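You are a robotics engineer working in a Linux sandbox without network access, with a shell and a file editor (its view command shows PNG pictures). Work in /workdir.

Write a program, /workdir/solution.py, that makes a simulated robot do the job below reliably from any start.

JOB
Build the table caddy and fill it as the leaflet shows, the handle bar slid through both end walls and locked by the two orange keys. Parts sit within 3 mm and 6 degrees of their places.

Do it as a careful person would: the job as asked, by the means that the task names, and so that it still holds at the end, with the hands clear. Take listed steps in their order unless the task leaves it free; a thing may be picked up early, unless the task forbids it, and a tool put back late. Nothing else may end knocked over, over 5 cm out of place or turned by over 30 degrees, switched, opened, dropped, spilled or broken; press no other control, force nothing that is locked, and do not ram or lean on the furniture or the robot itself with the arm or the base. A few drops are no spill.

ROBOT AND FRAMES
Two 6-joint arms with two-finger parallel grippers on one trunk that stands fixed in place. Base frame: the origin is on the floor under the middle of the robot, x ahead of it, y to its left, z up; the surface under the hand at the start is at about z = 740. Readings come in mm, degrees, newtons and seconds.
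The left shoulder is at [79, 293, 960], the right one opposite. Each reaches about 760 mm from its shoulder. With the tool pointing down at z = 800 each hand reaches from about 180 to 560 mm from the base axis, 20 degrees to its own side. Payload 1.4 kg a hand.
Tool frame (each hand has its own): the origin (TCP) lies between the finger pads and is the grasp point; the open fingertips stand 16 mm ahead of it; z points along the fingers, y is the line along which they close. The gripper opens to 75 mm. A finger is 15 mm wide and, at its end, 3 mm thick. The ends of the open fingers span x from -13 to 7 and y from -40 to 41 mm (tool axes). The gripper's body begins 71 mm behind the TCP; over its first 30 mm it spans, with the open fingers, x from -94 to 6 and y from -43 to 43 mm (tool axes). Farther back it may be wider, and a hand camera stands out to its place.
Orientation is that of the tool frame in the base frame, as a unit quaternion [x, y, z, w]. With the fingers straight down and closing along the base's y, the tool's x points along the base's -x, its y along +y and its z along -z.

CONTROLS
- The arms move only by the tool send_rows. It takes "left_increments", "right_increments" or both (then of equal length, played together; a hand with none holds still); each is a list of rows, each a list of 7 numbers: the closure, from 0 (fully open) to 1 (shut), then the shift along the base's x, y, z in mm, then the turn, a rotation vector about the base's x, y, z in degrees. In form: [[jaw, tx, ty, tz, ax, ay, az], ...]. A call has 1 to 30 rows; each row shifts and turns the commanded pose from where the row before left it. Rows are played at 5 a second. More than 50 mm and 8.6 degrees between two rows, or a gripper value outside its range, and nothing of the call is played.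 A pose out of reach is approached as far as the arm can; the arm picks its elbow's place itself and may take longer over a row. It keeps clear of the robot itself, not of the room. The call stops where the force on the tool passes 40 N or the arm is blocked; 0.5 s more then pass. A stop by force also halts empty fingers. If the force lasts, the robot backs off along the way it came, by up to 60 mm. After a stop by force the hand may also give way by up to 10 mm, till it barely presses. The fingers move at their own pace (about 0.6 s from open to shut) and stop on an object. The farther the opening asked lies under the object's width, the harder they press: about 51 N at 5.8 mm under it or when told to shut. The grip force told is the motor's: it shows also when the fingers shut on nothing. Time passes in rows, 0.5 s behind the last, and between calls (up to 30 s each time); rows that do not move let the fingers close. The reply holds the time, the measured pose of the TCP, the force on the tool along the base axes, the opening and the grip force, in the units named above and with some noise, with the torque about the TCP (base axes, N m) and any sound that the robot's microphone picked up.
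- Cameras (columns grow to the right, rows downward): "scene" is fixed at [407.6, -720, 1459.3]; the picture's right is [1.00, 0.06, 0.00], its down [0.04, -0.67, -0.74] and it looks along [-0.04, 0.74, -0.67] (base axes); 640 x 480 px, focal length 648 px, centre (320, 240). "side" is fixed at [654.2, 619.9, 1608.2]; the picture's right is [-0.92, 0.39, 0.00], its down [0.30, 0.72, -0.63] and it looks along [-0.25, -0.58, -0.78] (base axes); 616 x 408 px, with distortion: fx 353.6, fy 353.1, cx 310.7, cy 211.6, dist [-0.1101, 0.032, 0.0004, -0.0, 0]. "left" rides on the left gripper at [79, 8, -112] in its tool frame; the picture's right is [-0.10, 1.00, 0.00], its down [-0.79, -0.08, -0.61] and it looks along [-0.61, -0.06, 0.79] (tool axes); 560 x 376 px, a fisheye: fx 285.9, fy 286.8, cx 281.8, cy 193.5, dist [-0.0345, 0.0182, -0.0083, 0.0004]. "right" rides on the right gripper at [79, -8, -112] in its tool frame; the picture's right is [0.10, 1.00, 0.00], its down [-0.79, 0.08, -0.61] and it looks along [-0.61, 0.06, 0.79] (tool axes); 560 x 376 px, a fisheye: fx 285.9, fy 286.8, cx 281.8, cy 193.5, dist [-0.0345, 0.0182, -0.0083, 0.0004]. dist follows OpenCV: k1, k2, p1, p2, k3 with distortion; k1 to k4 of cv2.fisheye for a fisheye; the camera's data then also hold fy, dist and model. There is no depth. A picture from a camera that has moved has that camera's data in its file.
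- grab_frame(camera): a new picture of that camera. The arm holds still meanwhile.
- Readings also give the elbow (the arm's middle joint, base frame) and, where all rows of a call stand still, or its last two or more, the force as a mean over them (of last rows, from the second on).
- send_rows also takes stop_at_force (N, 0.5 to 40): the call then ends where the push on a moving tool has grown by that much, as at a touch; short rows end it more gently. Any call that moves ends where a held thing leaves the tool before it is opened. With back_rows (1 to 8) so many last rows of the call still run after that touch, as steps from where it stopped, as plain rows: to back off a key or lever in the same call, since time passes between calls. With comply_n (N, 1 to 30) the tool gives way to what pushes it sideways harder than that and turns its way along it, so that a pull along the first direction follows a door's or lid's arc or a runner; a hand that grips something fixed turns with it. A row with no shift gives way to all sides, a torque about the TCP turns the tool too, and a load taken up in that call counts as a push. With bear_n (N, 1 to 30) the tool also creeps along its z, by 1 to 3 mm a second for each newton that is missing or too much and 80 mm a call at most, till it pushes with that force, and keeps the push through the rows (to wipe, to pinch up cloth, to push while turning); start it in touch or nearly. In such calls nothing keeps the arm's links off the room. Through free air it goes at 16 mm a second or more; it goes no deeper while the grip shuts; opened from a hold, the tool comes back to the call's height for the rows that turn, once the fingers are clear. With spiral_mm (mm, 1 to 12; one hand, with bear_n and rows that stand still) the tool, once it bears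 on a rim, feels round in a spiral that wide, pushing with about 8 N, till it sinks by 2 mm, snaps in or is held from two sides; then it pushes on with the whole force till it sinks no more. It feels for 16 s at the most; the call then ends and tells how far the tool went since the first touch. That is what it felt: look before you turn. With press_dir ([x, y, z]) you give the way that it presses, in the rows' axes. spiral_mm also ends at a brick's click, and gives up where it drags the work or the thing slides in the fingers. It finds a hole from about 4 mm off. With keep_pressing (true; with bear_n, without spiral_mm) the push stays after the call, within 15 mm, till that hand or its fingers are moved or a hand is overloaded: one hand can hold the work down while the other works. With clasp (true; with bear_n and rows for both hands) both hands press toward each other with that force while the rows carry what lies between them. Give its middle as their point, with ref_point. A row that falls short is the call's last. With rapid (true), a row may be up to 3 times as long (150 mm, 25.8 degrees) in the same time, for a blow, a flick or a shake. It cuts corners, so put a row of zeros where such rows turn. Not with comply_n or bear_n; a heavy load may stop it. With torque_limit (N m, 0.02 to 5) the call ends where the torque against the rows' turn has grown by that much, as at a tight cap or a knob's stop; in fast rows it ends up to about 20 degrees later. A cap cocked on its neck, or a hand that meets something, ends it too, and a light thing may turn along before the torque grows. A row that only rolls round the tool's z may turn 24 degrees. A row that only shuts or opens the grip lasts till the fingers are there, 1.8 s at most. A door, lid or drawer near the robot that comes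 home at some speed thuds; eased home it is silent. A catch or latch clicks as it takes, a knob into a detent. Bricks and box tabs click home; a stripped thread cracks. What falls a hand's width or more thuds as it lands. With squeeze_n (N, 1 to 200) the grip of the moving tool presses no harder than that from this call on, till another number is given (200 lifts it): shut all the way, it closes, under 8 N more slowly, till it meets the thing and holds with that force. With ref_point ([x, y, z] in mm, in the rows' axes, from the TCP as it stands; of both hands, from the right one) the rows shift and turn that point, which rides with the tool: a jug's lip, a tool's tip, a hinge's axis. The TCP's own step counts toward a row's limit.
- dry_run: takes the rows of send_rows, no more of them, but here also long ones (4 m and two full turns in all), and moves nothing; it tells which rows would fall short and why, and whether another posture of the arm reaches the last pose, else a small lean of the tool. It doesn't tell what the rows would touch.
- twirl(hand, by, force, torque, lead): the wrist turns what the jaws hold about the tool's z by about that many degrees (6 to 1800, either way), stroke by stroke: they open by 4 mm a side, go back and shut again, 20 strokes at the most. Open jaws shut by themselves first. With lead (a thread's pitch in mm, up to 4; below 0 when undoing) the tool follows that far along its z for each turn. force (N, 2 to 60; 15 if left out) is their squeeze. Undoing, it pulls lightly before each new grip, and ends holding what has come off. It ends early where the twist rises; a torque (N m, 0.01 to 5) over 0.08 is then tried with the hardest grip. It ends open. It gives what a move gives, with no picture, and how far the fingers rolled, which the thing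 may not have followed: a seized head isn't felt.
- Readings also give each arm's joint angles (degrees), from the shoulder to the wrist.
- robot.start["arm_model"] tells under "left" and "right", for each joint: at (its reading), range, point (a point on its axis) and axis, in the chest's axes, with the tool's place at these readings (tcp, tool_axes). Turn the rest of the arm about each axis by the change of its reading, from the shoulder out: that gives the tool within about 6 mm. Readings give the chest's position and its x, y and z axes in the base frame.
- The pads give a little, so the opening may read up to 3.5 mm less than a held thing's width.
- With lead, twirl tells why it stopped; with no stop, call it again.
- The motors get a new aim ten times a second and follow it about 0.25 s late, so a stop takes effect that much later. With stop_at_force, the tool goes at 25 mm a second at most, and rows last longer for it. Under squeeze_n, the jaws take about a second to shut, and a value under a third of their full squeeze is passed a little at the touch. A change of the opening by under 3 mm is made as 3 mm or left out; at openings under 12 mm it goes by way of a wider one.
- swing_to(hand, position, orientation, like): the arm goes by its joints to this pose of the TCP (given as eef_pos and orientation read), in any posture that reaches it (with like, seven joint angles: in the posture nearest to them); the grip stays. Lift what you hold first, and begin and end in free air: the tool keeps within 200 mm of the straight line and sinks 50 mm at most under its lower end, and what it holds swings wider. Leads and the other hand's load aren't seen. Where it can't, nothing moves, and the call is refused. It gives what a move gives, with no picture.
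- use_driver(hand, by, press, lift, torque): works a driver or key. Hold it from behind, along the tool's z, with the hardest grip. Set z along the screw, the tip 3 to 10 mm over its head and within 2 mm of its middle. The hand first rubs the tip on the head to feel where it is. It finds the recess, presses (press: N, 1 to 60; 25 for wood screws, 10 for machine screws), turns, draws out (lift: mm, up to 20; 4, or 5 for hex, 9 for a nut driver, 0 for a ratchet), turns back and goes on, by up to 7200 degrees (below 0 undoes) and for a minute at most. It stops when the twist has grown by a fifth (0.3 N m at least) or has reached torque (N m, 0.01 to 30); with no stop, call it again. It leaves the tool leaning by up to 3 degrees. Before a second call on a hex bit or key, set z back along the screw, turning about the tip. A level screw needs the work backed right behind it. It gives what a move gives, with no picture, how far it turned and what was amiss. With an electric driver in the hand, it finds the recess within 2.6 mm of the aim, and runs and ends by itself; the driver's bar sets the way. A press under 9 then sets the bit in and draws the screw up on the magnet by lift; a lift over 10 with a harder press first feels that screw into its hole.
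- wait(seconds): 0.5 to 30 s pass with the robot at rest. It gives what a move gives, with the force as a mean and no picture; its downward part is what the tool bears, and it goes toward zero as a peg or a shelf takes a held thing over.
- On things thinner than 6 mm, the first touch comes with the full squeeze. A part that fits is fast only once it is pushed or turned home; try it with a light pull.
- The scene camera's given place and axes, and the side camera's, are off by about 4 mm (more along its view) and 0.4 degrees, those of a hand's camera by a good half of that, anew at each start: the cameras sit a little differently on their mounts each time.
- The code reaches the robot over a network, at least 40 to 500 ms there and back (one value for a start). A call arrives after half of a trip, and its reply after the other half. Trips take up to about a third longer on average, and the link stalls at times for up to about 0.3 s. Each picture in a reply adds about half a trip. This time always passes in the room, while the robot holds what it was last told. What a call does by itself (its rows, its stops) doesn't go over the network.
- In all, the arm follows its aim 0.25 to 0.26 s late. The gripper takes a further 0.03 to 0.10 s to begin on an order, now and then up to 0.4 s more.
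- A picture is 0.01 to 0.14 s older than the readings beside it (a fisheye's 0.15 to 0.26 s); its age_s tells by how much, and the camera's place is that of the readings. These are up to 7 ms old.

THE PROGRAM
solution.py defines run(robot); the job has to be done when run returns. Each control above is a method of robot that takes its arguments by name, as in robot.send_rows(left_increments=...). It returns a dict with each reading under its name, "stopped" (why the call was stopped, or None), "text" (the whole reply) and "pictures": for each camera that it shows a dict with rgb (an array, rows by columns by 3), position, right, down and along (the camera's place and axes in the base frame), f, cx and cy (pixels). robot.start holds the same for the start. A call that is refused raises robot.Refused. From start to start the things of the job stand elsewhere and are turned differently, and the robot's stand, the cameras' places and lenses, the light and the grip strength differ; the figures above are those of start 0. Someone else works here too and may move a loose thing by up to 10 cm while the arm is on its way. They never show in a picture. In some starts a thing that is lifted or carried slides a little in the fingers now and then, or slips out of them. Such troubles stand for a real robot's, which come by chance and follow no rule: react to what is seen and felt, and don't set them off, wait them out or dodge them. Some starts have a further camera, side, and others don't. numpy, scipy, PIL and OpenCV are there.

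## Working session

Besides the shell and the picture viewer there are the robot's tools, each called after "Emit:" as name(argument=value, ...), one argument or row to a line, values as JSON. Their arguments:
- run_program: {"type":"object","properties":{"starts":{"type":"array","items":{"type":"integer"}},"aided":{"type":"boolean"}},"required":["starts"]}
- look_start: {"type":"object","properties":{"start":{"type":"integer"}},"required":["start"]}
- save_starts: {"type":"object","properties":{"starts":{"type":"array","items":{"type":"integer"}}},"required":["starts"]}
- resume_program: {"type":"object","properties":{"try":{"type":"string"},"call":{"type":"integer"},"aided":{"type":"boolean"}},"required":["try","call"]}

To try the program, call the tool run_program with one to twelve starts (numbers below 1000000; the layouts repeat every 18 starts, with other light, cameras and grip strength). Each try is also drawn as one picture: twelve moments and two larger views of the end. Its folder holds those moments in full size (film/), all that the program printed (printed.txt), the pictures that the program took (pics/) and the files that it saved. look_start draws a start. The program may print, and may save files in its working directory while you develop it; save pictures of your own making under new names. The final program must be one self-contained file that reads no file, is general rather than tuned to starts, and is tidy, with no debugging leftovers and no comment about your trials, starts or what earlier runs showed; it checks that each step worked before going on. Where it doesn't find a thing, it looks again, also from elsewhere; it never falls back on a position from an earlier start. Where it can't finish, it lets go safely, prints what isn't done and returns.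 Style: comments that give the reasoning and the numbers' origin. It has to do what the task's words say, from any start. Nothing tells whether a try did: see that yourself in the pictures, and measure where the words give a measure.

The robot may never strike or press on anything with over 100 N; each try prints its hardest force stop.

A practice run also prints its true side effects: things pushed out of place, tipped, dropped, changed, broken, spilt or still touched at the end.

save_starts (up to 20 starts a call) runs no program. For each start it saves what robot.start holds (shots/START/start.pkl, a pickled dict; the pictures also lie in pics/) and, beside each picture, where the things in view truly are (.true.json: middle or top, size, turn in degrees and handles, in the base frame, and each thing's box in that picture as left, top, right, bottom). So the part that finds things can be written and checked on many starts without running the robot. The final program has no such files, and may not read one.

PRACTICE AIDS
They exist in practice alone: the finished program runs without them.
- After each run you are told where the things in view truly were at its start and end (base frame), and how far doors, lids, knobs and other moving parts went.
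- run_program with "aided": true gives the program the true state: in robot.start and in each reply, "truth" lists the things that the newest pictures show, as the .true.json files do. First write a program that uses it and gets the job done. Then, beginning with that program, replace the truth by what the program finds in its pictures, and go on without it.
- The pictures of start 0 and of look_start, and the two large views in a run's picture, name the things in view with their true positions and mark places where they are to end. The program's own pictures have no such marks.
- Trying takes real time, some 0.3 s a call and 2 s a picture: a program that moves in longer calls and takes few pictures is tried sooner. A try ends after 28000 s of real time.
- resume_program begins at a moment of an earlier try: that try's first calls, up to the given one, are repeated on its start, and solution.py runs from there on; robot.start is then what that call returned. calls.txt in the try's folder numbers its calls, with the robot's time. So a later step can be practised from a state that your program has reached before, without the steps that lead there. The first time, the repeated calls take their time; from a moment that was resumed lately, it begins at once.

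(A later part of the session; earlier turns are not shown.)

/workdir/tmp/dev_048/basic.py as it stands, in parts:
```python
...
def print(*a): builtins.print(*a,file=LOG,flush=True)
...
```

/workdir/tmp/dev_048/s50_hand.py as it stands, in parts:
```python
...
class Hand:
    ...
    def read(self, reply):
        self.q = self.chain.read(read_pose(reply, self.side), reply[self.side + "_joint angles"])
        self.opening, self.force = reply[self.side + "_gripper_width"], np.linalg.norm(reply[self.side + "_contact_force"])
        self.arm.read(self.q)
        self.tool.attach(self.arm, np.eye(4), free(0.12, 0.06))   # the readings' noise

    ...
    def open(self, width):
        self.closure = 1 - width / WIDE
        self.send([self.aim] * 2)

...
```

View /workdir/tmp/m.png

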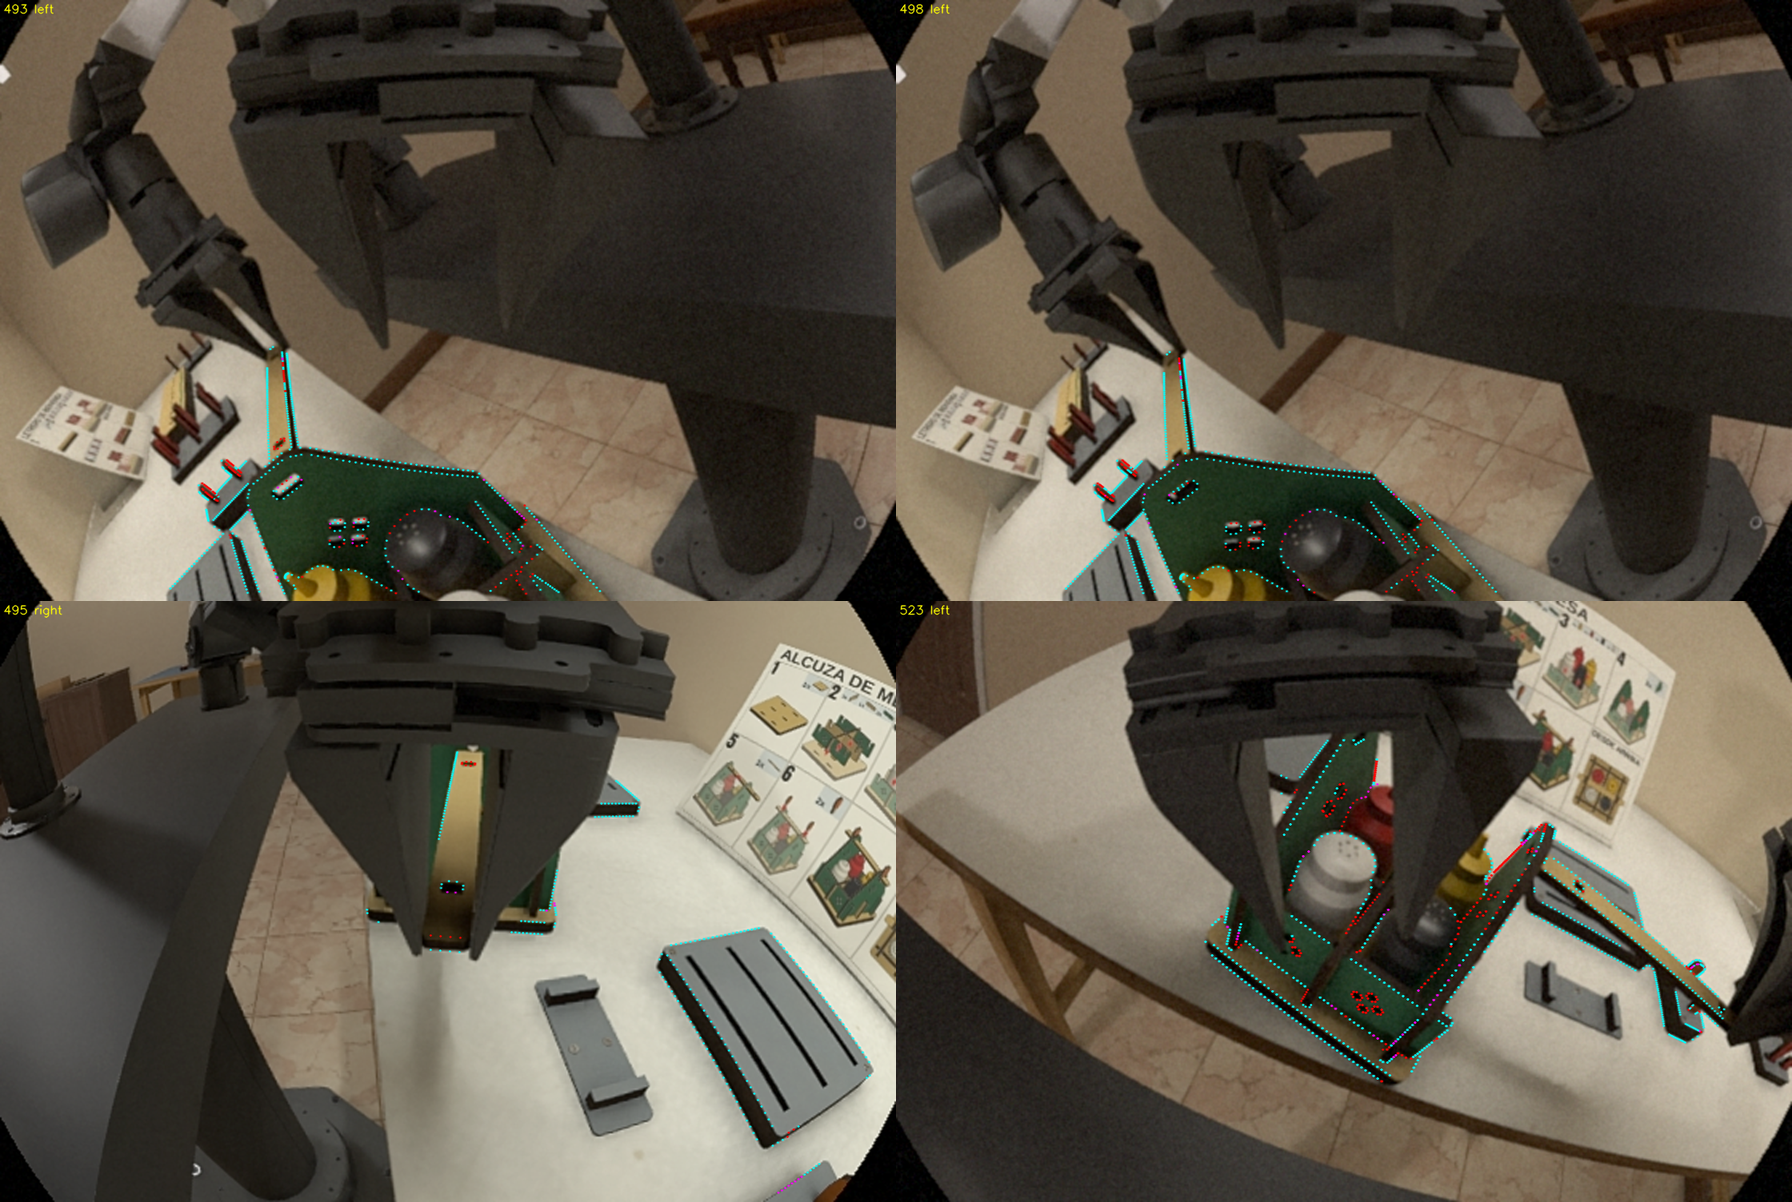

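```bash
cd /workdir; cat > tmp/g2.py <<'E'
import re,glob,numpy as np
for f in sorted(glob.glob('runs/0[2-9][0-9]_*/log.txt')):
    L=open(f).read().split('\n'); out=[]
    for i,l in enumerate(L):
        m=re.search(r'gate 148 \[(.*?)\] \[(.*?)\]',l)
        if m:
            a,b=[np.array(x.split(),float) for x in m.groups()]
            s=np.sign(a[0])
            tip=lambda o:(o[1]-s*89*np.radians(o[5]),o[2]+s*89*np.radians(o[4]))
            seen=next((x for x in L[i+1:i+5] if 'seen' in x),None)
            c=np.array(re.search(r'seen \[(.*?)\]',seen).group(1).split(),float) if seen else b
            out.append('(%.1f,%.1f)>(%.1f,%.1f)@%.1f'%(*tip(a),*tip(b),abs(c[0])))
    if out: print(f[5:16],' '.join(out))
E
python tmp/g2.py; cat dev/s50_hand.py
```

```text
023_start4/ (-0.7,0.6)>(-0.8,1.0)@145.3
024_start0/ (0.0,-0.5)>(-0.6,0.2)@143.7
024_start1/ (0.4,-1.5)>(1.2,-1.3)@144.3
026_start5/ (-0.1,-0.5)>(0.5,-0.3)@141.6
027_start2/ (0.2,0.4)>(0.5,0.5)@140.6
027_start7/ (-0.1,0.1)>(0.7,-1.3)@141.2
028_start11 (0.3,0.4)>(-0.5,1.2)@139.9
028_start3/ (0.5,-0.2)>(0.6,-0.6)@144.1 (-1.0,0.5)>(0.1,-3.8)@144.9 (0.3,-0.9)>(0.2,-0.1)@141.1
028_start6/ (-0.1,2.2)>(0.1,0.3)@140.2
028_start8/ (-0.3,-0.6)>(-0.9,-0.0)@141.6
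028_start9/ (-0.0,0.5)>(0.1,0.3)@139.8
032_start12 (-0.3,-0.1)>(-0.8,-0.4)@140.5
032_start14 (0.2,-0.6)>(-0.1,-0.3)@143.1
032_start15 (-0.5,0.6)>(-0.3,-0.7)@142.4
032_start16 (-0.1,-0.4)>(0.4,-1.0)@142.1
032_start17 (-0.1,0.5)>(0.8,0.2)@142.9
035_start13 (-0.0,-0.1)>(0.5,0.2)@141.4
038_start24 (-0.1,0.2)>(0.2,0.3)@141.5
038_start35 (-0.3,0.2)>(-0.3,0.4)@139.7
038_start39 (1.0,-0.8)>(1.0,1.3)@140.2
045_start42 (-0.1,-0.1)>(-0.0,0.0)@140.6
045_start45 (-0.8,-0.6)>(-0.3,-1.1)@142.1
045_start48 (-0.5,-0.8)>(-0.0,0.5)@140.8
045_start49 (1.8,1.7)>(-0.8,-0.8)@140.8
046_start40 (-0.4,0.1)>(0.1,-0.2)@142.0
046_start46 (0.2,0.4)>(0.4,-0.0)@140.1
046_start52 (0.3,-0.5)>(0.9,0.2)@140.5
046_start53 (0.7,0.6)>(0.9,-0.1)@141.7
047_start41 (1.0,-0.5)>(-0.4,-0.3)@140.1
047_start43 (0.2,0.3)>(-1.1,0.8)@140.2
047_start44 (0.7,-0.1)>(1.2,-1.3)@142.9
048_start50 (0.2,0.1)>(-0.1,1.0)@141.0
048_start51 (-0.4,1.4)>(0.8,-0.3)@139.0
048_start54 (0.8,0.6)>(-0.3,-3.1)@141.3
048_start55 (0.2,-0.6)>(0.4,-2.8)@144.0 (1.6,-0.5)>(0.3,-2.9)@144.9 (-0.6,-1.0)>(-0.3,-3.9)@144.5 (1.0,-0.6)>(0.9,-3.8)@144.9 (0.8,1.0)>(1.4,-2.4)@144.9 (-1.5,-1.1)>(1.5,-4.3)@144.7 (0.0,-0.6)>(1.5,-4.1)@144.7 (1.0,-1.1)>(1.7,-4.8)@144.7 (-1.7,2.7)>(-0.1,0.5)@141.7
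from s40_belief import *

# ---------------------------------------------------------------- moving an arm

WIDE = 75.0   # the gripper's full opening
# Friction holds each joint still until its aim is about this many degrees ahead.
STICTION = np.array([0.06, 0.24, 0.1, 0.46, 0.46, 0.55])


class Trouble(Exception):
    """A step can't go on as planned."""


class Hand:
    """One arm with its gripper and camera. Poses are true ones; q are angles as the robot reads them."""

    def __init__(self, robot, belief, side):
        start = robot.start
        self.robot, self.side = robot, side
        self.chain = Chain(start["arm_model"][side], start["chest position"])
        self.arm, self.tool = Linkage(belief, self.chain), Frame(belief)
        self.aim, self.closure = read_pose(start, side), 0.0
        self.load, self.span = None, None   # the part in hand, and its width between the pads
        self.pinching = False               # whether it is held by a web, which is no good for putting it in
        self.lens = View(start["pictures"][side])
        self.camera = Frame(belief).attach(self.tool, inv(self.aim) @ self.lens.told, free(2.5, 0.3))
        self.tips = [Frame(belief, "fingertip", fingertip(sign)) for sign in (1, -1)]
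        self.read(start)

    def read(self, reply):
        self.q = self.chain.read(read_pose(reply, self.side), reply[self.side + "_joint angles"])
        self.opening, self.force = reply[self.side + "_gripper_width"], np.linalg.norm(reply[self.side + "_contact_force"])
        self.arm.read(self.q)
        self.tool.attach(self.arm, np.eye(4), free(0.12, 0.06))   # the readings' noise

    def pose(self):
        return self.tool.pose()

    def solve(self, tools):
        return self.arm.solve(np.asarray(tools) @ inv(self.tool.local()))

    def holds(self, width):
        """The pads give, so the opening reads up to 3.5 mm less than a held thing's width."""
        return -4.5 < self.opening - width < 1.5

    def balls(self, q, extra):
        """Centres and radii of balls that cover the arm: `extra` (in tool axes) first, then eleven for the links."""
        tool, joint, axis = self.arm.place(np.atleast_2d(q))
        upper, fore = joint[:, 2] - joint[:, 1], joint[:, 3] - joint[:, 2]
        back = unit(np.cross(fore, axis[:, 2]))   # the forearm's housing lies to this side of its axis
        links = [(joint[:, 4], 42), (joint[:, 4] - 52 * axis[:, 4], 44), (joint[:, 3], 44)]
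        links += [(joint[:, 2] + share * fore + 50 * (1 - share) * back, radius) for share, radius in ((0.75, 42), (0.5, 42), (0.25, 74))]
        links += [(joint[:, 2] + 20 * back, 66)] + [(joint[:, 1] + share * upper, 40) for share in (0.75, 0.5, 0.25, 0)]
        centres, radii = zip(*links)
        return np.concatenate([put_all(tool, extra[:, :3]), np.stack(centres, 1)], 1), np.r_[extra[:, 3], radii]

    def send(self, aims, **options):
        """Play commanded poses, one a row. True if all of them ran."""
        for first in range(0, len(aims), 30):
            rows, aim = [], self.aim
            for goal in aims[first:first + 30]:   # the robot rounds each row to a tenth, so the rest goes into the next one
                shift, spin = np.round(gap(aim, goal), 1)
                aim = pose(aim[:3, 3] + shift, turn(np.radians(spin)) @ aim[:3, :3])
                rows.append([round(self.closure, 2), *shift.tolist(), *spin.tolist()])
            reply = self.robot.send_rows(**{self.side + "_increments": rows}, **options)
            self.read(reply)
            ran = not reply["stopped"] and not any("out of reach" in key for key in reply)
            self.aim = aim if ran else read_pose(reply, self.side)   # the robot goes on from where it got to
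            if self.load is not None and not self.holds(self.span):
                part, self.load = self.load, None
                part.lose()
                raise Trouble(f"the {part.name} slipped out of the fingers")
            if not ran:
                return False
        return True

    def follow(self, path, rest=1, pressed=False, **options):
        """Go through these angles, one set a row, each joint's aim leading by its friction."""
        way, aims = np.clip((self.chain.solve(self.aim) - self.q) / STICTION, -1, 1), []
        for before, q in zip([self.q] + list(path), path):
            way = np.clip(way + (q - before) / 0.12, -1, 1)
            aims.append(q + way * STICTION)
        poses = [self.aim]
        for aim in self.chain.place(np.array(aims + aims[-1:] * rest))[0]:   # no row may be longer than 50 mm or 8.6 degrees
            last, (shift, spin) = poses[-1], gap(poses[-1], aim)
            count = int(max(np.linalg.norm(shift) / 48, np.linalg.norm(spin) / 8.3)) + 1
            poses += [blend(last, aim, (i + 1) / count) for i in range(count)]
        ran = self.send(poses[1:], **options)
        self.trail(way, path[-1], pressed, ran)
        if ran and not pressed and self.force < 8:
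            self.learn(path[-1])
        return ran

    def learn(self, goal):
        """A miss in free air is up to 3 mm of chance, and for the rest sag or a commanded pose that isn't where it was thought.

        The robot moves that pose without a word when it has to keep clear of itself, so a large miss counts nearly in full."""
        shift, spin = gap(*self.chain.place(np.array([self.q, goal]))[0])
        large = soft(np.linalg.norm(shift), 3, 7)
        self.aim = pose(self.aim[:3, 3] - (0.12 + 0.55 * large) * np.clip(shift, -5, 5), turn(np.radians(-0.12 * spin)) @ self.aim[:3, :3])

    def trace(self, tools, **options):
        path = self.solve(tools)
        if np.any(self.chain.margin(path) < [0, 0, -5, 0, 0, 0]):
            raise Trouble(f"the {self.side} hand can't reach")
        return self.follow(path, **options)

    def glide(self, goal, pace=8.0, **options):
        """A straight line at `pace` mm a row, slower at its end."""
        now = self.pose()
        shift, spin = gap(now, goal)
        count = int(max(np.linalg.norm(shift) / pace, np.linalg.norm(spin) / (pace / 3)) * 1.3) + 1
        shares = np.sin(np.pi / 2 * np.arange(1, count + 1) / count)
        return self.trace([blend(now, goal, share) for share in shares], **options)

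    def arrive(self, goal, within=1.0, pace=8.0):
        """Go straight to a pose in free air and correct what friction left over."""
        misses = []
        for _ in range(3):
            shift, spin = gap(self.pose(), goal)
            if np.linalg.norm(shift) < within and np.linalg.norm(spin) < 0.5 * within:
                return
            misses.append(shift)
            # friction doesn't leave 4 mm twice running and the same way
            if (len(misses) > 2 and min(unit(shift) @ miss for miss in misses[1:]) > 4) or not self.glide(goal, pace):
                raise Trouble(f"the {self.side} hand ran into something")

    def travel(self, corners):
        """Follow straight lines in joint space, slowing down at each corner."""
        path = []
        for a, b in zip([self.q] + corners, corners):
            tools = self.chain.place(np.linspace(a, b, 9))[0]
            steps = np.array([[np.linalg.norm(part) for part in gap(p, n)] for p, n in zip(tools, tools[1:])])
            rows = max(8 * np.max(steps / (32, 7)), np.abs(b - a).max() / 7)   # 160 mm and 35 degrees a second
            speed = np.minimum(1, (np.minimum(np.arange(int(rows) + 3), np.arange(int(rows) + 3)[::-1]) + 1) / 3)
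            path += list(a + (b - a) * (np.cumsum(speed) / speed.sum())[:, None])
        if not self.follow(path):
            raise Trouble(f"the {self.side} hand was stopped on its way")

    def relax(self):
        """Stop pushing: aim at where the arm is."""
        self.send([self.chain.place(self.q)[0]] * 2)

    def open(self, width):
        self.closure = 1 - width / WIDE
        self.send([self.aim] * 2)

    def shut(self, force=200):
        self.closure = 1.0
        self.send([self.aim] * 4, squeeze_n=force)
```

```bash
cd /workdir; cat dev/header.txt dev/s00_math.py; sed -n '1,149p' dev/s10_shapes.py
```

```text
"""Builds the table caddy and fills it as its leaflet shows.

The parts fit with 0.2 mm of play, while the arms' readings are some millimetres and degrees off. So one Kalman
filter holds the arms' errors, the cameras' mounts and the poses of all things, and is corrected by fitting the
things' drawn edges to each picture. One hand carries a part while the camera of the other watches it go in.

Order: survey the table; drag the base to where both arms can work on it; side walls and dividers; bottles;
end walls; handle bar; keys. Each step is checked in pictures, and is begun afresh after trouble.
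"""
import copy

import cv2
import numpy as np
from scipy import fft
from scipy.sparse.csgraph import dijkstra
from scipy.spatial import ConvexHull
from scipy.spatial.transform import Rotation
import numpy as np
import cv2
from scipy.spatial import ConvexHull
from scipy.spatial.transform import Rotation

# ---------------------------------------------------------------- poses (4 x 4, mm; angles in degrees)

X, Y, Z = np.eye(3)
DOWN = np.diag([-1.0, 1.0, -1.0])   # the tool's axes with the fingers straight down


def turn(vector):
    """Rotation matrix of a rotation vector in radians."""
    angle = np.sqrt(vector[0] ** 2 + vector[1] ** 2 + vector[2] ** 2)
    if angle < 1e-12:
        return np.eye(3)
    x, y, z = vector[0] / angle, vector[1] / angle, vector[2] / angle
    k = np.array([[0, -z, y], [z, 0, -x], [-y, x, 0]])
    return np.eye(3) + np.sin(angle) * k + (1 - np.cos(angle)) * (k @ k)


def rot(axis, degrees):
    return turn(np.radians(degrees) * np.asarray(axis, float))


def rotvec(r):
    """Rotation vector (radians) of a rotation matrix."""
    v = np.array([r[2, 1] - r[1, 2], r[0, 2] - r[2, 0], r[1, 0] - r[0, 1]]) / 2
    sine, cosine = np.sqrt(v @ v), (r[0, 0] + r[1, 1] + r[2, 2] - 1) / 2
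    if cosine < -0.99:
        return Rotation.from_matrix(r).as_rotvec()
    return v if sine < 1e-9 else v * np.arctan2(sine, cosine) / sine


def pose(place=(0, 0, 0), r=None):
    t = np.eye(4)
    t[:3, 3] = place
    if r is not None:
        t[:3, :3] = r
    return t


def level(x, y, z, yaw=0.0):
    return pose((x, y, z), rot(Z, yaw))


def inv(t):
    return pose(-t[:3, :3].T @ t[:3, 3], t[:3, :3].T)


def put(t, points):
    return np.asarray(points, float) @ t[:3, :3].T + t[:3, 3]


def put_all(places, points):
    """The same points put at each of many poses."""
    return np.einsum("nij,bj->nbi", places[:, :3, :3], points) + places[:, None, :3, 3]


def shifted(t, by):
    return pose(t[:3, 3] + by, t[:3, :3])


def yaw_of(t):
    return np.degrees(np.arctan2(t[1, 0], t[0, 0]))


def wrap(degrees, period=360.0):
    return (degrees + period / 2) % period - period / 2


def unit(v):
    return v / (np.linalg.norm(v, axis=-1, keepdims=True) + 1e-12)


def gap(a, b):
    """Shift (mm) and rotation vector (degrees) that lead from pose a to pose b."""
    return b[:3, 3] - a[:3, 3], np.degrees(rotvec(b[:3, :3] @ a[:3, :3].T))


def blend(a, b, share):
    shift, spin = gap(a, b)
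    return pose(a[:3, 3] + share * shift, turn(np.radians(share * spin)) @ a[:3, :3])


def nudge(six):
    """The pose that shifts by six[:3] (mm) and turns by six[3:] (degrees)."""
    return pose(six[:3], turn(np.radians(six[3:])))


def nudges(sixes):
    places = np.tile(np.eye(4), (len(sixes), 1, 1))
    places[:, :3, :3], places[:, :3, 3] = Rotation.from_rotvec(sixes[:, 3:], degrees=True).as_matrix(), sixes[:, :3]
    return places


def twists(t):
    """Columns: how space moves (shift at the origin, turn) for each of nudge's six numbers at pose t."""
    r, g = t[:3, :3], np.zeros((6, 6))
    g[:3, :3] = r
    g[3:, 3:] = np.radians(r)
    g[:3, 3:] = np.cross(t[:3, 3], g[3:, 3:].T).T
    return g
from s00_math import *

# ---------------------------------------------------------------- the parts' shapes

# Paints. CUT: the dark laser-cut edges; HIDDEN: the robot itself.
NOTHING, GREEN, WOOD, ORANGE, GREY, CUT, RED, YELLOW, BLACK, WHITE, HIDDEN = range(11)


class Shape:
    """What all shapes share: their convex hull, to keep clear of. Axes: the frame they are drawn in."""
    axes, marks = np.eye(4), None

    def wrap_up(self, corners):
        self.corners = np.array(corners, float)
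        self.box = np.array([self.corners.min(0), self.corners.max(0)])
        self.faces = np.unique(ConvexHull(self.corners).equations.round(6), axis=0)
        self.slants = self.faces[np.abs(self.faces[:, :3]).max(1) < 0.999]

    def distance(self, points):
        """A close lower bound on each point's distance from the hull; negative inside."""
        beyond = np.maximum(self.box[0] - points, points - self.box[1])
        far = np.linalg.norm(np.maximum(beyond, 0), axis=1) + np.minimum(beyond.max(1), 0)
        return np.maximum(far, (points @ self.slants[:, :3].T + self.slants[:, 3]).max(1, initial=-np.inf))

    def crossings(self, eye, rays):
        """Which rays pass through the box, and where they enter and leave it along each axis."""
        ends = (self.box[:, None] - eye) / np.where(np.abs(rays) < 1e-9, 1e-9, rays)
        enter, leave = ends.min(0), ends.max(0)
        near = np.flatnonzero((enter.max(1) < leave.min(1)) & (leave.min(1) > 0))
        return near, enter[near], leave[near]


class Plate(Shape):
    """An outline with holes, cut from a sheet that spans low..high along its normal."""

    def __init__(self, loops, low, high, paint, upright=False, bare_below=-1e9, step=3.0):
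        self.low, self.high, self.paint, self.bare_below = low, high, paint, bare_below
        self.axes = pose(r=np.c_[X, Z, -Y] if upright else np.eye(3))
        self.loops = []
        for i, loop in enumerate(loops):   # material lies to the left of each side
            loop = np.array(loop, float)
            area = np.sum(loop[:, 0] * np.roll(loop[:, 1], -1) - loop[:, 1] * np.roll(loop[:, 0], -1))
            self.loops.append(loop if (area > 0) == (i == 0) else loop[::-1])
        self.start = np.vstack(self.loops)
        self.side = np.vstack([np.roll(loop, -1, 0) - loop for loop in self.loops])
        self.wrap_up([(*corner, height) for corner in self.loops[0] for height in (low, high)])
        self.mask = np.zeros(np.int32((self.box[1, 1::-1] - self.box[0, 1::-1]) * 8 + 2), np.uint8)
        cv2.fillPoly(self.mask, [np.int32(np.round((loop - self.box[0, :2]) * 128)) for loop in self.loops], 1, shift=4)
        self.marks = self._edge_marks(step)

    def _edge_marks(self, step):
        """Points along all edges: place, direction, the two faces' normals, the first face's paint."""
        marks = []
        for index, (start, side) in enumerate(zip(self.start, self.side)):
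            length = np.linalg.norm(side)
            if length < 4:
                continue
            count = max(2, int(length / step))
            along = np.r_[side / length, 0]
            for share in (1 + (length - 2) * (np.arange(count) + 0.5) / count) / length:
                a, b = start + share * side
                paint = WOOD if b < self.bare_below else self.paint
                for height, sign in ((self.low, -1), (self.high, 1)):
                    marks.append([a, b, height, *along, 0, 0, sign, along[1], -along[0], 0, paint, index])
        outward = unit(np.c_[self.side[:, 1], -self.side[:, 0]])[:len(self.loops[0])]
        for corner, after, before in zip(self.loops[0], outward, np.roll(outward, 1, 0)):
            if before[0] * after[1] - before[1] * after[0] > 0.05:
                for share in (0.35, 0.65):
                    height = self.low + share * (self.high - self.low)
                    marks.append([*corner, height, 0, 0, 1, *before, 0, *after, 0, CUT, -1])
        return np.array(marks)

    def cast(self, eye, rays):
        """Distance and paint at which each ray (in the plate's axes) meets the plate."""
        far, paint = np.full(len(rays), np.inf), np.zeros(len(rays), int)
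        near, enter, leave = self.crossings(eye, rays)
        if len(near) == 0:
            return far, paint
        d, enter, leave = rays[near, :2], enter[:, 2], leave[:, 2]
        spot = eye[:2] + enter[:, None] * d
        cell = np.int32(np.clip(np.round((spot - self.box[0, :2]) * 8), -1, np.array(self.mask.shape[::-1]) - 1))
        on_face = (self.mask[cell[:, 1], cell[:, 0]] > 0) & (cell.min(1) >= 0) & (enter > 0)
        far[near[on_face]] = enter[on_face]
        paint[near[on_face]] = np.where(spot[on_face, 1] < self.bare_below, WOOD, self.paint)
        near, d, enter, leave = near[~on_face], d[~on_face], enter[~on_face], leave[~on_face]
        offset = self.start - eye[:2]
        det = np.outer(d[:, 0], self.side[:, 1]) - np.outer(d[:, 1], self.side[:, 0])
        det[det == 0] = 1e-12
        t = (offset[:, 0] * self.side[:, 1] - offset[:, 1] * self.side[:, 0]) / det
        share = (np.outer(d[:, 1], offset[:, 0]) - np.outer(d[:, 0], offset[:, 1])) / det
        hit = (share >= 0) & (share <= 1) & (t > np.maximum(enter, 0)[:, None]) & (t < leave[:, None])
        far[near] = np.where(hit, t, np.inf).min(1, initial=np.inf)
        paint[near] = np.where(np.isfinite(far[near]), CUT, NOTHING)
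        return far, paint


class Lump(Shape):
    """A convex solid."""

    def __init__(self, corners, paint=HIDDEN):
        self.paint = paint
        self.wrap_up(corners)

    def cast(self, eye, rays):
        far = np.full(len(rays), np.inf)
        near = self.crossings(eye, rays)[0]
        slope = rays[near] @ self.faces[:, :3].T
        t = -(self.faces[:, :3] @ eye + self.faces[:, 3]) / np.where(slope == 0, 1e-12, slope)
        enter, leave = np.where(slope < 0, t, -np.inf).max(1), np.where(slope < 0, np.inf, t).min(1)
        far[near] = np.where((enter < leave) & (enter > 0), enter, np.inf)
        return far, np.where(np.isfinite(far), self.paint, NOTHING)

    def outline_marks(self, step=3.0):
        """Points along all edges, in Plate's form; they show where one of the edge's two faces is turned away."""
        hull, marks = ConvexHull(self.corners), []
        for i, others in enumerate(hull.neighbors):
            for j in others[others > i]:
                if hull.equations[i, :3] @ hull.equations[j, :3] < 0.9999:
                    a, b = self.corners[np.intersect1d(hull.simplices[i], hull.simplices[j])]
                    count = max(1, round(np.linalg.norm(b - a) / step))
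                    marks += [[*(a + (b - a) * (k + 0.5) / count), *unit(b - a), *hull.equations[i, :3], *hull.equations[j, :3],
                               self.paint, -1] for k in range(count)]
        return np.array(marks)


class Bottle(Shape):
    """A stack of convex round pieces, each given by (radius, height) pairs. The second is the cap."""

    def __init__(self, profiles, paint):
        self.profiles, self.paint = profiles, paint
        ring = np.radians(np.arange(0, 360, 15))
        self.pieces = [Lump([(r * np.cos(a), r * np.sin(a), z) for r, z in profile for a in ring], paint) for profile in profiles]
        self.marks = np.vstack([piece.outline_marks(4.0) for piece in self.pieces])
        self.wrap_up(np.vstack([piece.corners for piece in self.pieces]))

    def cast(self, eye, rays):
        far = np.min([piece.cast(eye, rays)[0] for piece in self.pieces], 0)
        return far, np.where(np.isfinite(far), self.paint, NOTHING)

    def distance(self, points):
        radius, height = np.hypot(points[:, 0], points[:, 1]), points[:, 2]
        beyond = np.array([[radius - max(r for r, _ in profile), np.maximum(profile[0][1] - height, height - profile[-1][1])]
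                           for profile in self.profiles])
        return (np.linalg.norm(np.maximum(beyond, 0), axis=1) + np.minimum(beyond.max(1), 0)).min(0)


class Balls(Shape):
    """An arm, as far as it hides things."""
```

```bash
cd /workdir; cat dev/s81_salvage.py dev/s82_site.py
```

```text
from s80_hold import *

# ---------------------------------------------------------------- parts that have fallen

AWAY = pose((0, 0, -55))   # a hand this much farther back than its standoff is clear of the other one


class Salvager(Handler):
    def grip_costs(self, hand, part, seat):
        return self.seat_costs(hand, part, seat.pose(), part.grips).min(1) + part.grip_costs

    def pinches(self, part, place):
        """The ways to pinch a part that lies at this place, as (cost, hand, web, grip), best first."""
        options, bodies = [], self.obstacles([part], place[0, 3] + 80)
        for hand in self.hands:
            for web in part.webs:
                costs = station_costs(hand, part, place @ web.grips, 30 * Z, bodies, web.opening) + web.costs
                costs += self.rng.random(len(costs))   # so that a second try isn't just the same
                options += [(cost, hand, web, grip) for cost, grip in zip(costs, web.grips) if np.isfinite(cost)]
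        return sorted(options, key=lambda option: option[0])

    def passing_pinch(self, part, place, seat):
        """The best of these from which the other hand can take the part over and seat it, if there is one. The first web is meant for that."""
        taking = {hand: self.grip_costs(self.partner(hand), part, seat).min() / 2 for hand in self.hands}
        options = [(cost + taking[hand], hand, web, grip) for cost, hand, web, grip in self.pinches(part, place) if web is part.webs[0]]
        for cost, hand, web, grip in sorted(options, key=lambda option: option[0])[:8]:
            if np.isfinite(cost) and len(self.plan_hand_over(hand, part, grip, web.width, seat)) > 2:
                return cost, hand, web, grip
        return None

    def pick_up(self, part, seat):
        """Pinch a part that lies flat, and lift it."""
        for attempt in range(4):
            option = self.passing_pinch(part, part.pose(), seat) or next(iter(self.pinches(part, part.pose())), None)
            if option is None:
                raise Trouble(f"no way to pick up the {part.name} as it lies")
            _, hand, web, grip = option
            if self.reach_for(hand, part, grip, web.opening, attempt == 0):
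                break
        else:
            raise Trouble(f"the {part.name} doesn't stay in one place")
        if part.round:
            hand.arrive(part.pose() @ grip, 1.5)
        else:
            self.straddle(hand, part, grip)
        part.taken_from = part.pose()
        hand.shut(part.force)
        self.note("   shut", hand.opening)
        if not hand.holds(web.width):
            raise Trouble(f"missed the {part.name}")
        hand.load, hand.span, hand.pinching = part, web.width, True
        part.attach(hand.tool, inv(hand.pose()) @ part.pose(), EXACT)
        self.get_clear(hand, 30)
        self.sight_load(hand)

    def sight_load(self, hand):
        """A pinched part may sag. Its face is toward the hand's own camera."""
        part, pads = hand.load, hand.pose() @ pose(PAD)
        part.loosen(free(1.5, 2), pads)
        self.refit([self.look(hand)], part, [free(2, 8), free(3, 25)], pads)

    def plan_hand_over(self, giver, part, pinch, span, seat, count=12000):
        """Angles for the giver and a grip for its partner, by which that can take over the part and seat it; best first."""
        taker, rng = self.partner(giver), self.rng
        costs, bodies = self.grip_costs(taker, part, seat), self.obstacles([part])
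        which = rng.choice(np.argsort(costs)[:np.clip(np.isfinite(costs).sum(), 1, 16)], count)
        grips = part.turns[rng.integers(len(part.turns), size=count)] @ part.grips[which]
        tools = nudges(np.c_[rng.uniform((280, -120, 920), (450, 120, 1060), (count, 3)), np.zeros((count, 3))])
        tools[:, :3, :3] = Rotation.random(count, rng).as_matrix()
        tools = tools[giver.chain.margin(giver.solve(tools)).min(1) > 8]
        if part.round:   # a bottle isn't to be turned on its head
            tools = tools[(tools @ inv(pinch))[:, 2, 2] > 0]
        which, grips = which[:len(tools)], grips[:len(tools)]
        taking, back = tools @ inv(pinch) @ grips, pose((0, 0, -part.standoff))
        giving, taking = giver.solve([tools, tools @ back]), taker.solve([taking, taking @ back, taking @ back @ AWAY])
        costs = costs[which] + strain(giver, giving).max(0) + strain(taker, taking).max(0)
        options, held, empty = [], part.balls(pinch, span), hand_balls(part.opening)
        for i in np.argsort(costs)[:min(150, np.isfinite(costs).sum())]:
            (first, radii), (second, their_radii) = giver.balls(giving[0, i], hand_balls(span)), taker.balls(taking[:, i], empty)
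            fingers, rest = between(first, radii, second, their_radii).min(), between(first[:, radii > 15], radii[radii > 15], second, their_radii).min()
            clear = between(*giver.balls(giving[0, i], held), second[-1], their_radii)[0]
            room = min(arm_room(giver, giving[:, i], held, bodies).min(), arm_room(taker, taking[:, i], empty, bodies).min())
            if fingers > 5 and rest > 22 and clear > 32 and room > 20:
                options.append((costs[i] + 10 / fingers + 30 / rest + 30 / room, giving[0, i], grips[i]))
        return [option[1:] for option in sorted(options, key=lambda option: option[0])]

    def hand_over(self, giver, q, grip):
        """Pass the load to the other hand, which takes it as it would from its rack."""
        part, taker = giver.load, self.partner(giver)
        self.note("hand over", giver.side, q, grip[:3, 3], grip[:3, 2])
        self.go(giver, q)
        self.sight_load(giver)
        taker.open(part.opening + 8)
        if not self.travel(taker, taker.solve(part.pose() @ grip @ pose((0, 0, -part.standoff)) @ AWAY)):
            raise Trouble(f"the {taker.side} hand can't get to the {part.name}")
        self.look(taker)
        self.close_on(taker, part, grip)
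        giver.load = None
        giver.open(giver.span + 4.5)
        giver.glide(giver.pose() @ pose((0, 0, -part.standoff)), 4, pressed=True)
        part.loosen(2 * IN_HAND, taker.pose() @ pose(PAD))
        self.go(giver, REST)

    def table_spots(self):
        """Points on the table within this kit's own stretch of it."""
        spots, middle = AREA[::4, ::4].reshape(-1, 2), (self.left_rack.pose()[:2, 3] + self.right_rack.pose()[:2, 3]) / 2
        return spots[(spots[:, 0] > self.front + 40) & (spots[:, 0] < middle[0] + 50) & (np.abs(spots[:, 1] - middle[1]) < 330)]

    def better_place(self, hand, seat):
        """A free place to lay the load, turned so that it can be taken from there in a way that gets it to its seat."""
        part, spots = hand.load, self.table_spots()
        lying = part.lying(part.pose())
        lying[:2, 3] = 0
        places = np.array([level(*spot, 0, self.rng.uniform(0, 360)) for spot in self.rng.choice(spots, 3000)]) @ lying
        bodies = self.obstacles([part])
        room = np.minimum(room_at(places, part.skin, bodies), put_all(places, part.skin[:, :3])[..., 0].min(1) - self.front - 10)
        places = places[room > 18]
        costs = station_costs(hand, part, places @ inv(part.local()), 30 * Z, bodies, hand.span + 8) + self.rng.uniform(0, 3, len(places))
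        options = []
        for place in places[np.argsort(costs)[:min(60, np.isfinite(costs).sum())]]:
            cost = self.choose(part, place, seat.pose())[0]
            if not np.isfinite(cost):
                cost, *_ = self.passing_pinch(part, place, seat) or [np.inf]
            options += [(cost, place)] * int(np.isfinite(cost))
            if len(options) > 5:
                break
        if not options:
            raise Trouble(f"no good place to lay the {part.name}")
        return min(options, key=lambda option: option[0])[1]

    def lay_down(self, hand, place):
        part, spot = hand.load, Seat(None, place)
        up = place[2, :3]
        self.note("lay down", part.name, place[:3, 3])
        self.go(hand, hand.solve(spot.tool(part, 30 * up)))
        hand.glide(spot.tool(part, -2.5 * up), 3, pressed=True)
        hand.relax()
        self.release(hand, None, part.lying(part.pose()), EXACT)
        part.loosen(np.array([2, 2, 0.7, 0.3, 0.3, 2]), pose(place[:3, 3]))
        self.look(hand)

    def bring(self, part, seat):
        """As fetch, but by way of other grips if the part lies or is held so that it can't go straight to its seat."""
        for _ in range(6):
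            hand = self.holder(part)
            if self.can_seat(part, seat):
                return self.fetch(part, seat)
            if hand is None:
                self.pick_up(part, seat)
                continue
            options = self.plan_hand_over(hand, part, inv(part.local()), hand.span, seat, 30000)
            if options:
                self.hand_over(hand, *options[0])
            else:
                self.lay_down(hand, self.better_place(hand, seat))
        raise Trouble(f"can't get a good grip on the {part.name}")
from s81_salvage import *

# ---------------------------------------------------------------- a place to work


def levels(spots):
    """The base's poses on the table for rows of x, y and yaw."""
    return np.array([level(x, y, TABLE + 12, yaw) for x, y, yaw in spots])


class Planner(Salvager):
    def steps(self):
        """The parts in the leaflet's order, each with its seat in the base's axes."""
        return (list(zip(self.walls, (level(0, y, 0) for y in (-PITCH, 0, PITCH)))) + [(self.cross, level(0, 0, 0, 90))]
                + list(zip(self.bottles, (level(x, y, 0) for y in (-28, 28) for x in (-28, 28))))
                + list(zip(self.ends, (level(x, 0, 0, 90) for x in (PITCH, -PITCH)))) + [(self.bar, level(0, 0, BAR_Z))]
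                + list(zip(self.keys, (level(x, 0, BAR_Z + 3, 90) for x in (KEY_X, -KEY_X)))))

    def pick_options(self):
        """For each part, as things will stand at its turn: (hand, grips, tool poses, costs) for the best ways to take it."""
        options, gone = {}, [self.base]
        for part, _ in self.steps():
            gone.append(part)
            options[part] = []
            for hand in self.hands:
                costs, tools = pick_costs(hand, part, part.pose(), self.obstacles(gone, part.pose()[0, 3]))
                best = np.argsort(costs)[:min(20, np.isfinite(costs).sum())]
                if len(best):
                    options[part].append((hand, part.grips[best], part.pose() @ tools[best], costs[best]))
            if not options[part]:
                raise Trouble(f"no way to take the {part.name}")
        return options

    def site_costs(self, sites, options):
        """The arms' strain over the whole job with the base at each of these poses; collisions aren't looked at."""
        total = np.zeros(len(sites))
        for part, seat in self.steps()[::-1]:
            if not part.round:
                fit = np.isfinite(total)
                total[fit] += np.min([(seat_costs(hand, part, sites[fit] @ seat, grips, None).min(2) + costs).min(1, initial=np.inf)
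                                      for hand, grips, _, costs in options[part]], 0)
        return total

    def job_cost(self, site, options, parked):
        """The same for one pose, with all that will be in the way at each step."""
        total, built, gone = 0, [(BASE, site)], [self.base] + parked
        for part, seat in self.steps():
            gone.append(part)
            bodies = self.obstacles(gone, site[0, 3] + 100) + built
            totals = [np.inf]
            for hand, grips, tools, costs in options[part]:
                costs = costs + seat_costs(hand, part, site @ seat, grips, bodies).min(1)
                if part not in parked:   # the caddy may also hinder the hand that takes the part
                    places = stations(tools, part.lift * Z, part.standoff)
                    costs += 3 * np.maximum(8 - room_at(places, hand_balls(part.opening), built).reshape(-1, 3).min(1), 0)
                totals.append(costs.min())
            total += min(totals)
            built.append((part.shape, site @ seat))
            if not np.isfinite(total):
                break
        return total

    def base_room(self, sites, bodies):
        """The gap between the base at these poses and the bodies or the table's edge, over which it may jut by a corner."""
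        return np.minimum(room_at(sites, self.base.skin, bodies), sites[:, 0, 3] - self.front - 66)

    def in_the_way(self, sites, margin):
        """For each bottle and pose of the base, whether they are closer than the margin."""
        axes = [put(part.pose(), np.outer((0, 35, 70), Z)) * (1, 1, 0) + (TABLE + 6) * Z for part in self.bottles]   # it may lie on its side
        return np.array([room_at(np.linalg.inv(sites), np.c_[axis, np.full(3, 21)], [(BASE, np.eye(4))]) < margin for axis in axes])

    def good_sites(self):
        """Poses of the base at which the whole job can be done, best first; None stands for where it is."""
        options, here = self.pick_options(), self.base.pose()
        fixed = self.obstacles([self.base] + self.bottles, here[0, 3] + 110)
        spots = np.stack(np.meshgrid(np.arange(0, 200, 18) + max(self.front + 80, 280), np.arange(-160, 220, 18), np.arange(-90, 90, 15)), -1)
        sites = np.concatenate([[here], levels(spots.reshape(-1, 3))])
        room = self.base_room(sites, fixed)
        fit = room > np.r_[5, np.full(len(sites) - 1, 12)]
        moved = (np.arange(len(sites)) > 0)[fit]
        sites, blocked = sites[fit], self.in_the_way(sites[fit], 25) & moved
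        # moving the base or a bottle has its own risks
        extra = 1.0 * moved + 1.0 * blocked.sum(0) + moved * np.exp(-room[fit] / 15)
        costs, found = self.site_costs(sites, options) + extra, []
        for i in np.argsort(costs)[:min(40, np.isfinite(costs).sum())]:
            if len(found) < 8 or costs[i] < min(cost for cost, _ in found) - 8 or not moved[i]:
                cost = self.job_cost(sites[i], options, [part for part, hit in zip(self.bottles, blocked[:, i]) if hit]) + extra[i]
                self.note("   site", sites[i, :2, 3], round(yaw_of(sites[i])), round(costs[i], 2), round(cost, 2), blocked[:, i].sum(), "" if moved[i] else "here")
                found += [(cost, sites[i] if moved[i] else None)] * int(np.isfinite(cost))
        return [site for _, site in sorted(found, key=lambda entry: entry[0])]

    def plan_slide(self, hand, grip, goal, bodies):
        """Poses, a row apart, through which this grip can drag the base to the goal (x, y, yaw)."""
        here, balls = self.base.pose(), hand_balls(self.base.width)
        start = np.r_[here[:2, 3], yaw_of(here)]
        scale, end_room = np.array([1, 1, 1.6]), self.base_room(levels([start, goal]), bodies)   # a corner moves 1.6 mm a degree

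        def free_of_all(spots):
            sites = levels(spots)
            away = np.linalg.norm((spots[:, None] - [start, goal]) * scale, axis=2)
            free = self.base_room(sites, bodies) > np.minimum(9, (end_room - 0.7 + 0.06 * np.maximum(away - 40, 0)).min(1))
            q = hand.solve(sites @ grip)
            return free & np.isfinite(strain(hand, q)) & (arm_room(hand, q, balls, bodies) > 2)

        for count in (0, 250):
            nodes = start + self.rng.random((count, 1)) * (goal - start) + self.rng.normal(0, (35, 35, 20), (count, 3))
            nodes = np.vstack([start, goal, nodes[free_of_all(nodes)] if count else nodes])
            lengths = np.linalg.norm((nodes[:, None] - nodes) * scale, axis=2)

            def passable(first, second):
                legs = [np.linspace(nodes[i], nodes[j], int(lengths[i, j] / 7) + 3) for i, j in zip(first, second)]
                return np.logical_and.reduceat(free_of_all(np.vstack(legs)), np.cumsum([0] + [len(leg) for leg in legs[:-1]]))

            way = shortest(lengths + 20, passable)
            if way:
                return levels(np.vstack([np.linspace(nodes[i], nodes[j], int(lengths[i, j] / 7) + 3) for i, j in zip([0] + way, way)]))
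        return None

    def plan_move(self, site):
        """The hand, its grip on the base and the base's way to the site; round the bottles, if that can be done."""
        base, here = self.base, self.base.pose()
        grips, own = (base.turns[:, None] @ base.grips).reshape(-1, 4, 4), np.tile(base.grip_costs, 2)
        grips, own = np.concatenate([grips, grips @ pose(r=rot(Z, 180))]), np.r_[own, own + np.tile(4 * base.grip_costs, 2)]
        nearest = wrap(yaw_of(site) - yaw_of(here), 180)
        blocking = [part for part, hit in zip(self.bottles, self.in_the_way(site[None], 25)[:, 0]) if hit]
        for gone in (blocking, self.bottles):
            bodies, options = self.obstacles([base] + gone, here[0, 3] + 110), []
            for spin in (nearest, nearest - 180 * np.sign(nearest)):
                goal = np.r_[site[:2, 3], yaw_of(here) + spin]
                for hand in self.hands:
                    costs = station_costs(hand, base, levels([goal, np.r_[here[:2, 3], yaw_of(here)]])[:, None] @ grips, 0, bodies, base.opening)
                    options += [(cost, hand, grip, goal) for cost, grip in zip(costs.sum(0) + own + abs(spin) / 90, grips) if np.isfinite(cost)]
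            for _, hand, grip, goal in sorted(options, key=lambda option: option[0])[:4]:
                way = self.plan_slide(hand, grip, goal, bodies)
                if way is not None:
                    return hand, grip, way
        return None

    def spare_seats(self, part, busy):
        """Free places on the table for a part, nearest first; busy: poses of the base that have to stay clear."""
        spots, corners = self.table_spots(), put(part.shape.axes, part.shape.corners)
        places = np.array([level(x, y, TABLE - corners[:, 2].min()) for x, y in spots])
        room = np.minimum(room_at(places, part.skin, self.bodies([part])), room_at(places, part.skin, [(BASE, site) for site in busy]) - 10)
        costs = np.linalg.norm(spots - part.pose()[:2, 3], axis=1) - np.minimum(np.linalg.norm(spots - busy[-1][:2, 3], axis=1), 220) * 2 - 4 * room
        return [Seat(None, places[i]) for i in np.argsort(costs) if room[i] > 30][:60:6]

    def set_aside(self, part, busy):
        """Stand a part on a free place on the table."""
        seats = self.spare_seats(part, busy)
        if not seats:
            raise Trouble(f"no free place for the {part.name}")
        hand, seat, _ = self.bring(part, next((seat for seat in seats if self.can_seat(part, seat)), seats[0]))
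        hand.glide(seat.tool(part, 8 * Z))
        self.look(hand)
        hand.glide(seat.tool(part, -2 * Z), 2, pressed=True)
        hand.relax()
        self.release(hand, None, seat.local @ pose(seat.offset(part)[:3] * (1, 1, 0)), flat(1.5, 0))

    def drag_base(self, hand, grip, way):
        base = self.base
        self.straddle(hand, base, grip)
        held = inv(base.pose()) @ hand.pose()
        held = shifted(grip, (held[:3, 3] - grip[:3, 3]) * (1, 0, 1) - 1.6 * np.sign(grip[1, 3]) * Y)   # the fingers draw the web between them
        hand.shut()
        self.note("   shut", hand.opening)
        if hand.holds(base.width):
            hand.trace(way @ held, pressed=True)
            self.note("   dragged", hand.opening)
        place = hand.pose() @ inv(held)
        hand.relax()
        hand.open(base.width + 2)
        base.attach(None, level(*place[:2, 3], TABLE + 12, yaw_of(place)), flat(3, 3))
        hand.glide(shifted(hand.pose(), 35 * Z), 4)
        if self.look(hand).support.get(base, 1) < SEEN:
            self.recover(base)

    def place_base(self):
        """Drag the base to where both arms can work on it, unless it lies at such a place. True if it was there."""
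        for part in self.bottles:
            if self.holder(part):
                self.set_aside(part, [self.base.pose()])
        for site in self.good_sites():
            if site is None:
                return True
            move = self.plan_move(site)
            if move is None:
                continue
            hand, grip, way = move
            self.note("move base", hand.side, grip[:3, 3], grip[:3, 0], way[-1][:2, 3], yaw_of(way[-1]), len(way))
            swept = hand.solve(way[::3] @ grip)
            for part, near, nearer in zip(self.bottles, self.in_the_way(way[-1:], 25), self.in_the_way(way, 4)):
                if near.any() or nearer.any() or arm_room(hand, swept, hand_balls(self.base.opening), [(part.shape, part.pose())]).min() < 2:
                    self.set_aside(part, list(way[::-5][::-1]))
            if self.reach_for(hand, self.base, grip, self.base.opening, True):
                self.drag_base(hand, grip, way)
            return False
        raise Trouble("no place on the table suits the job")
```

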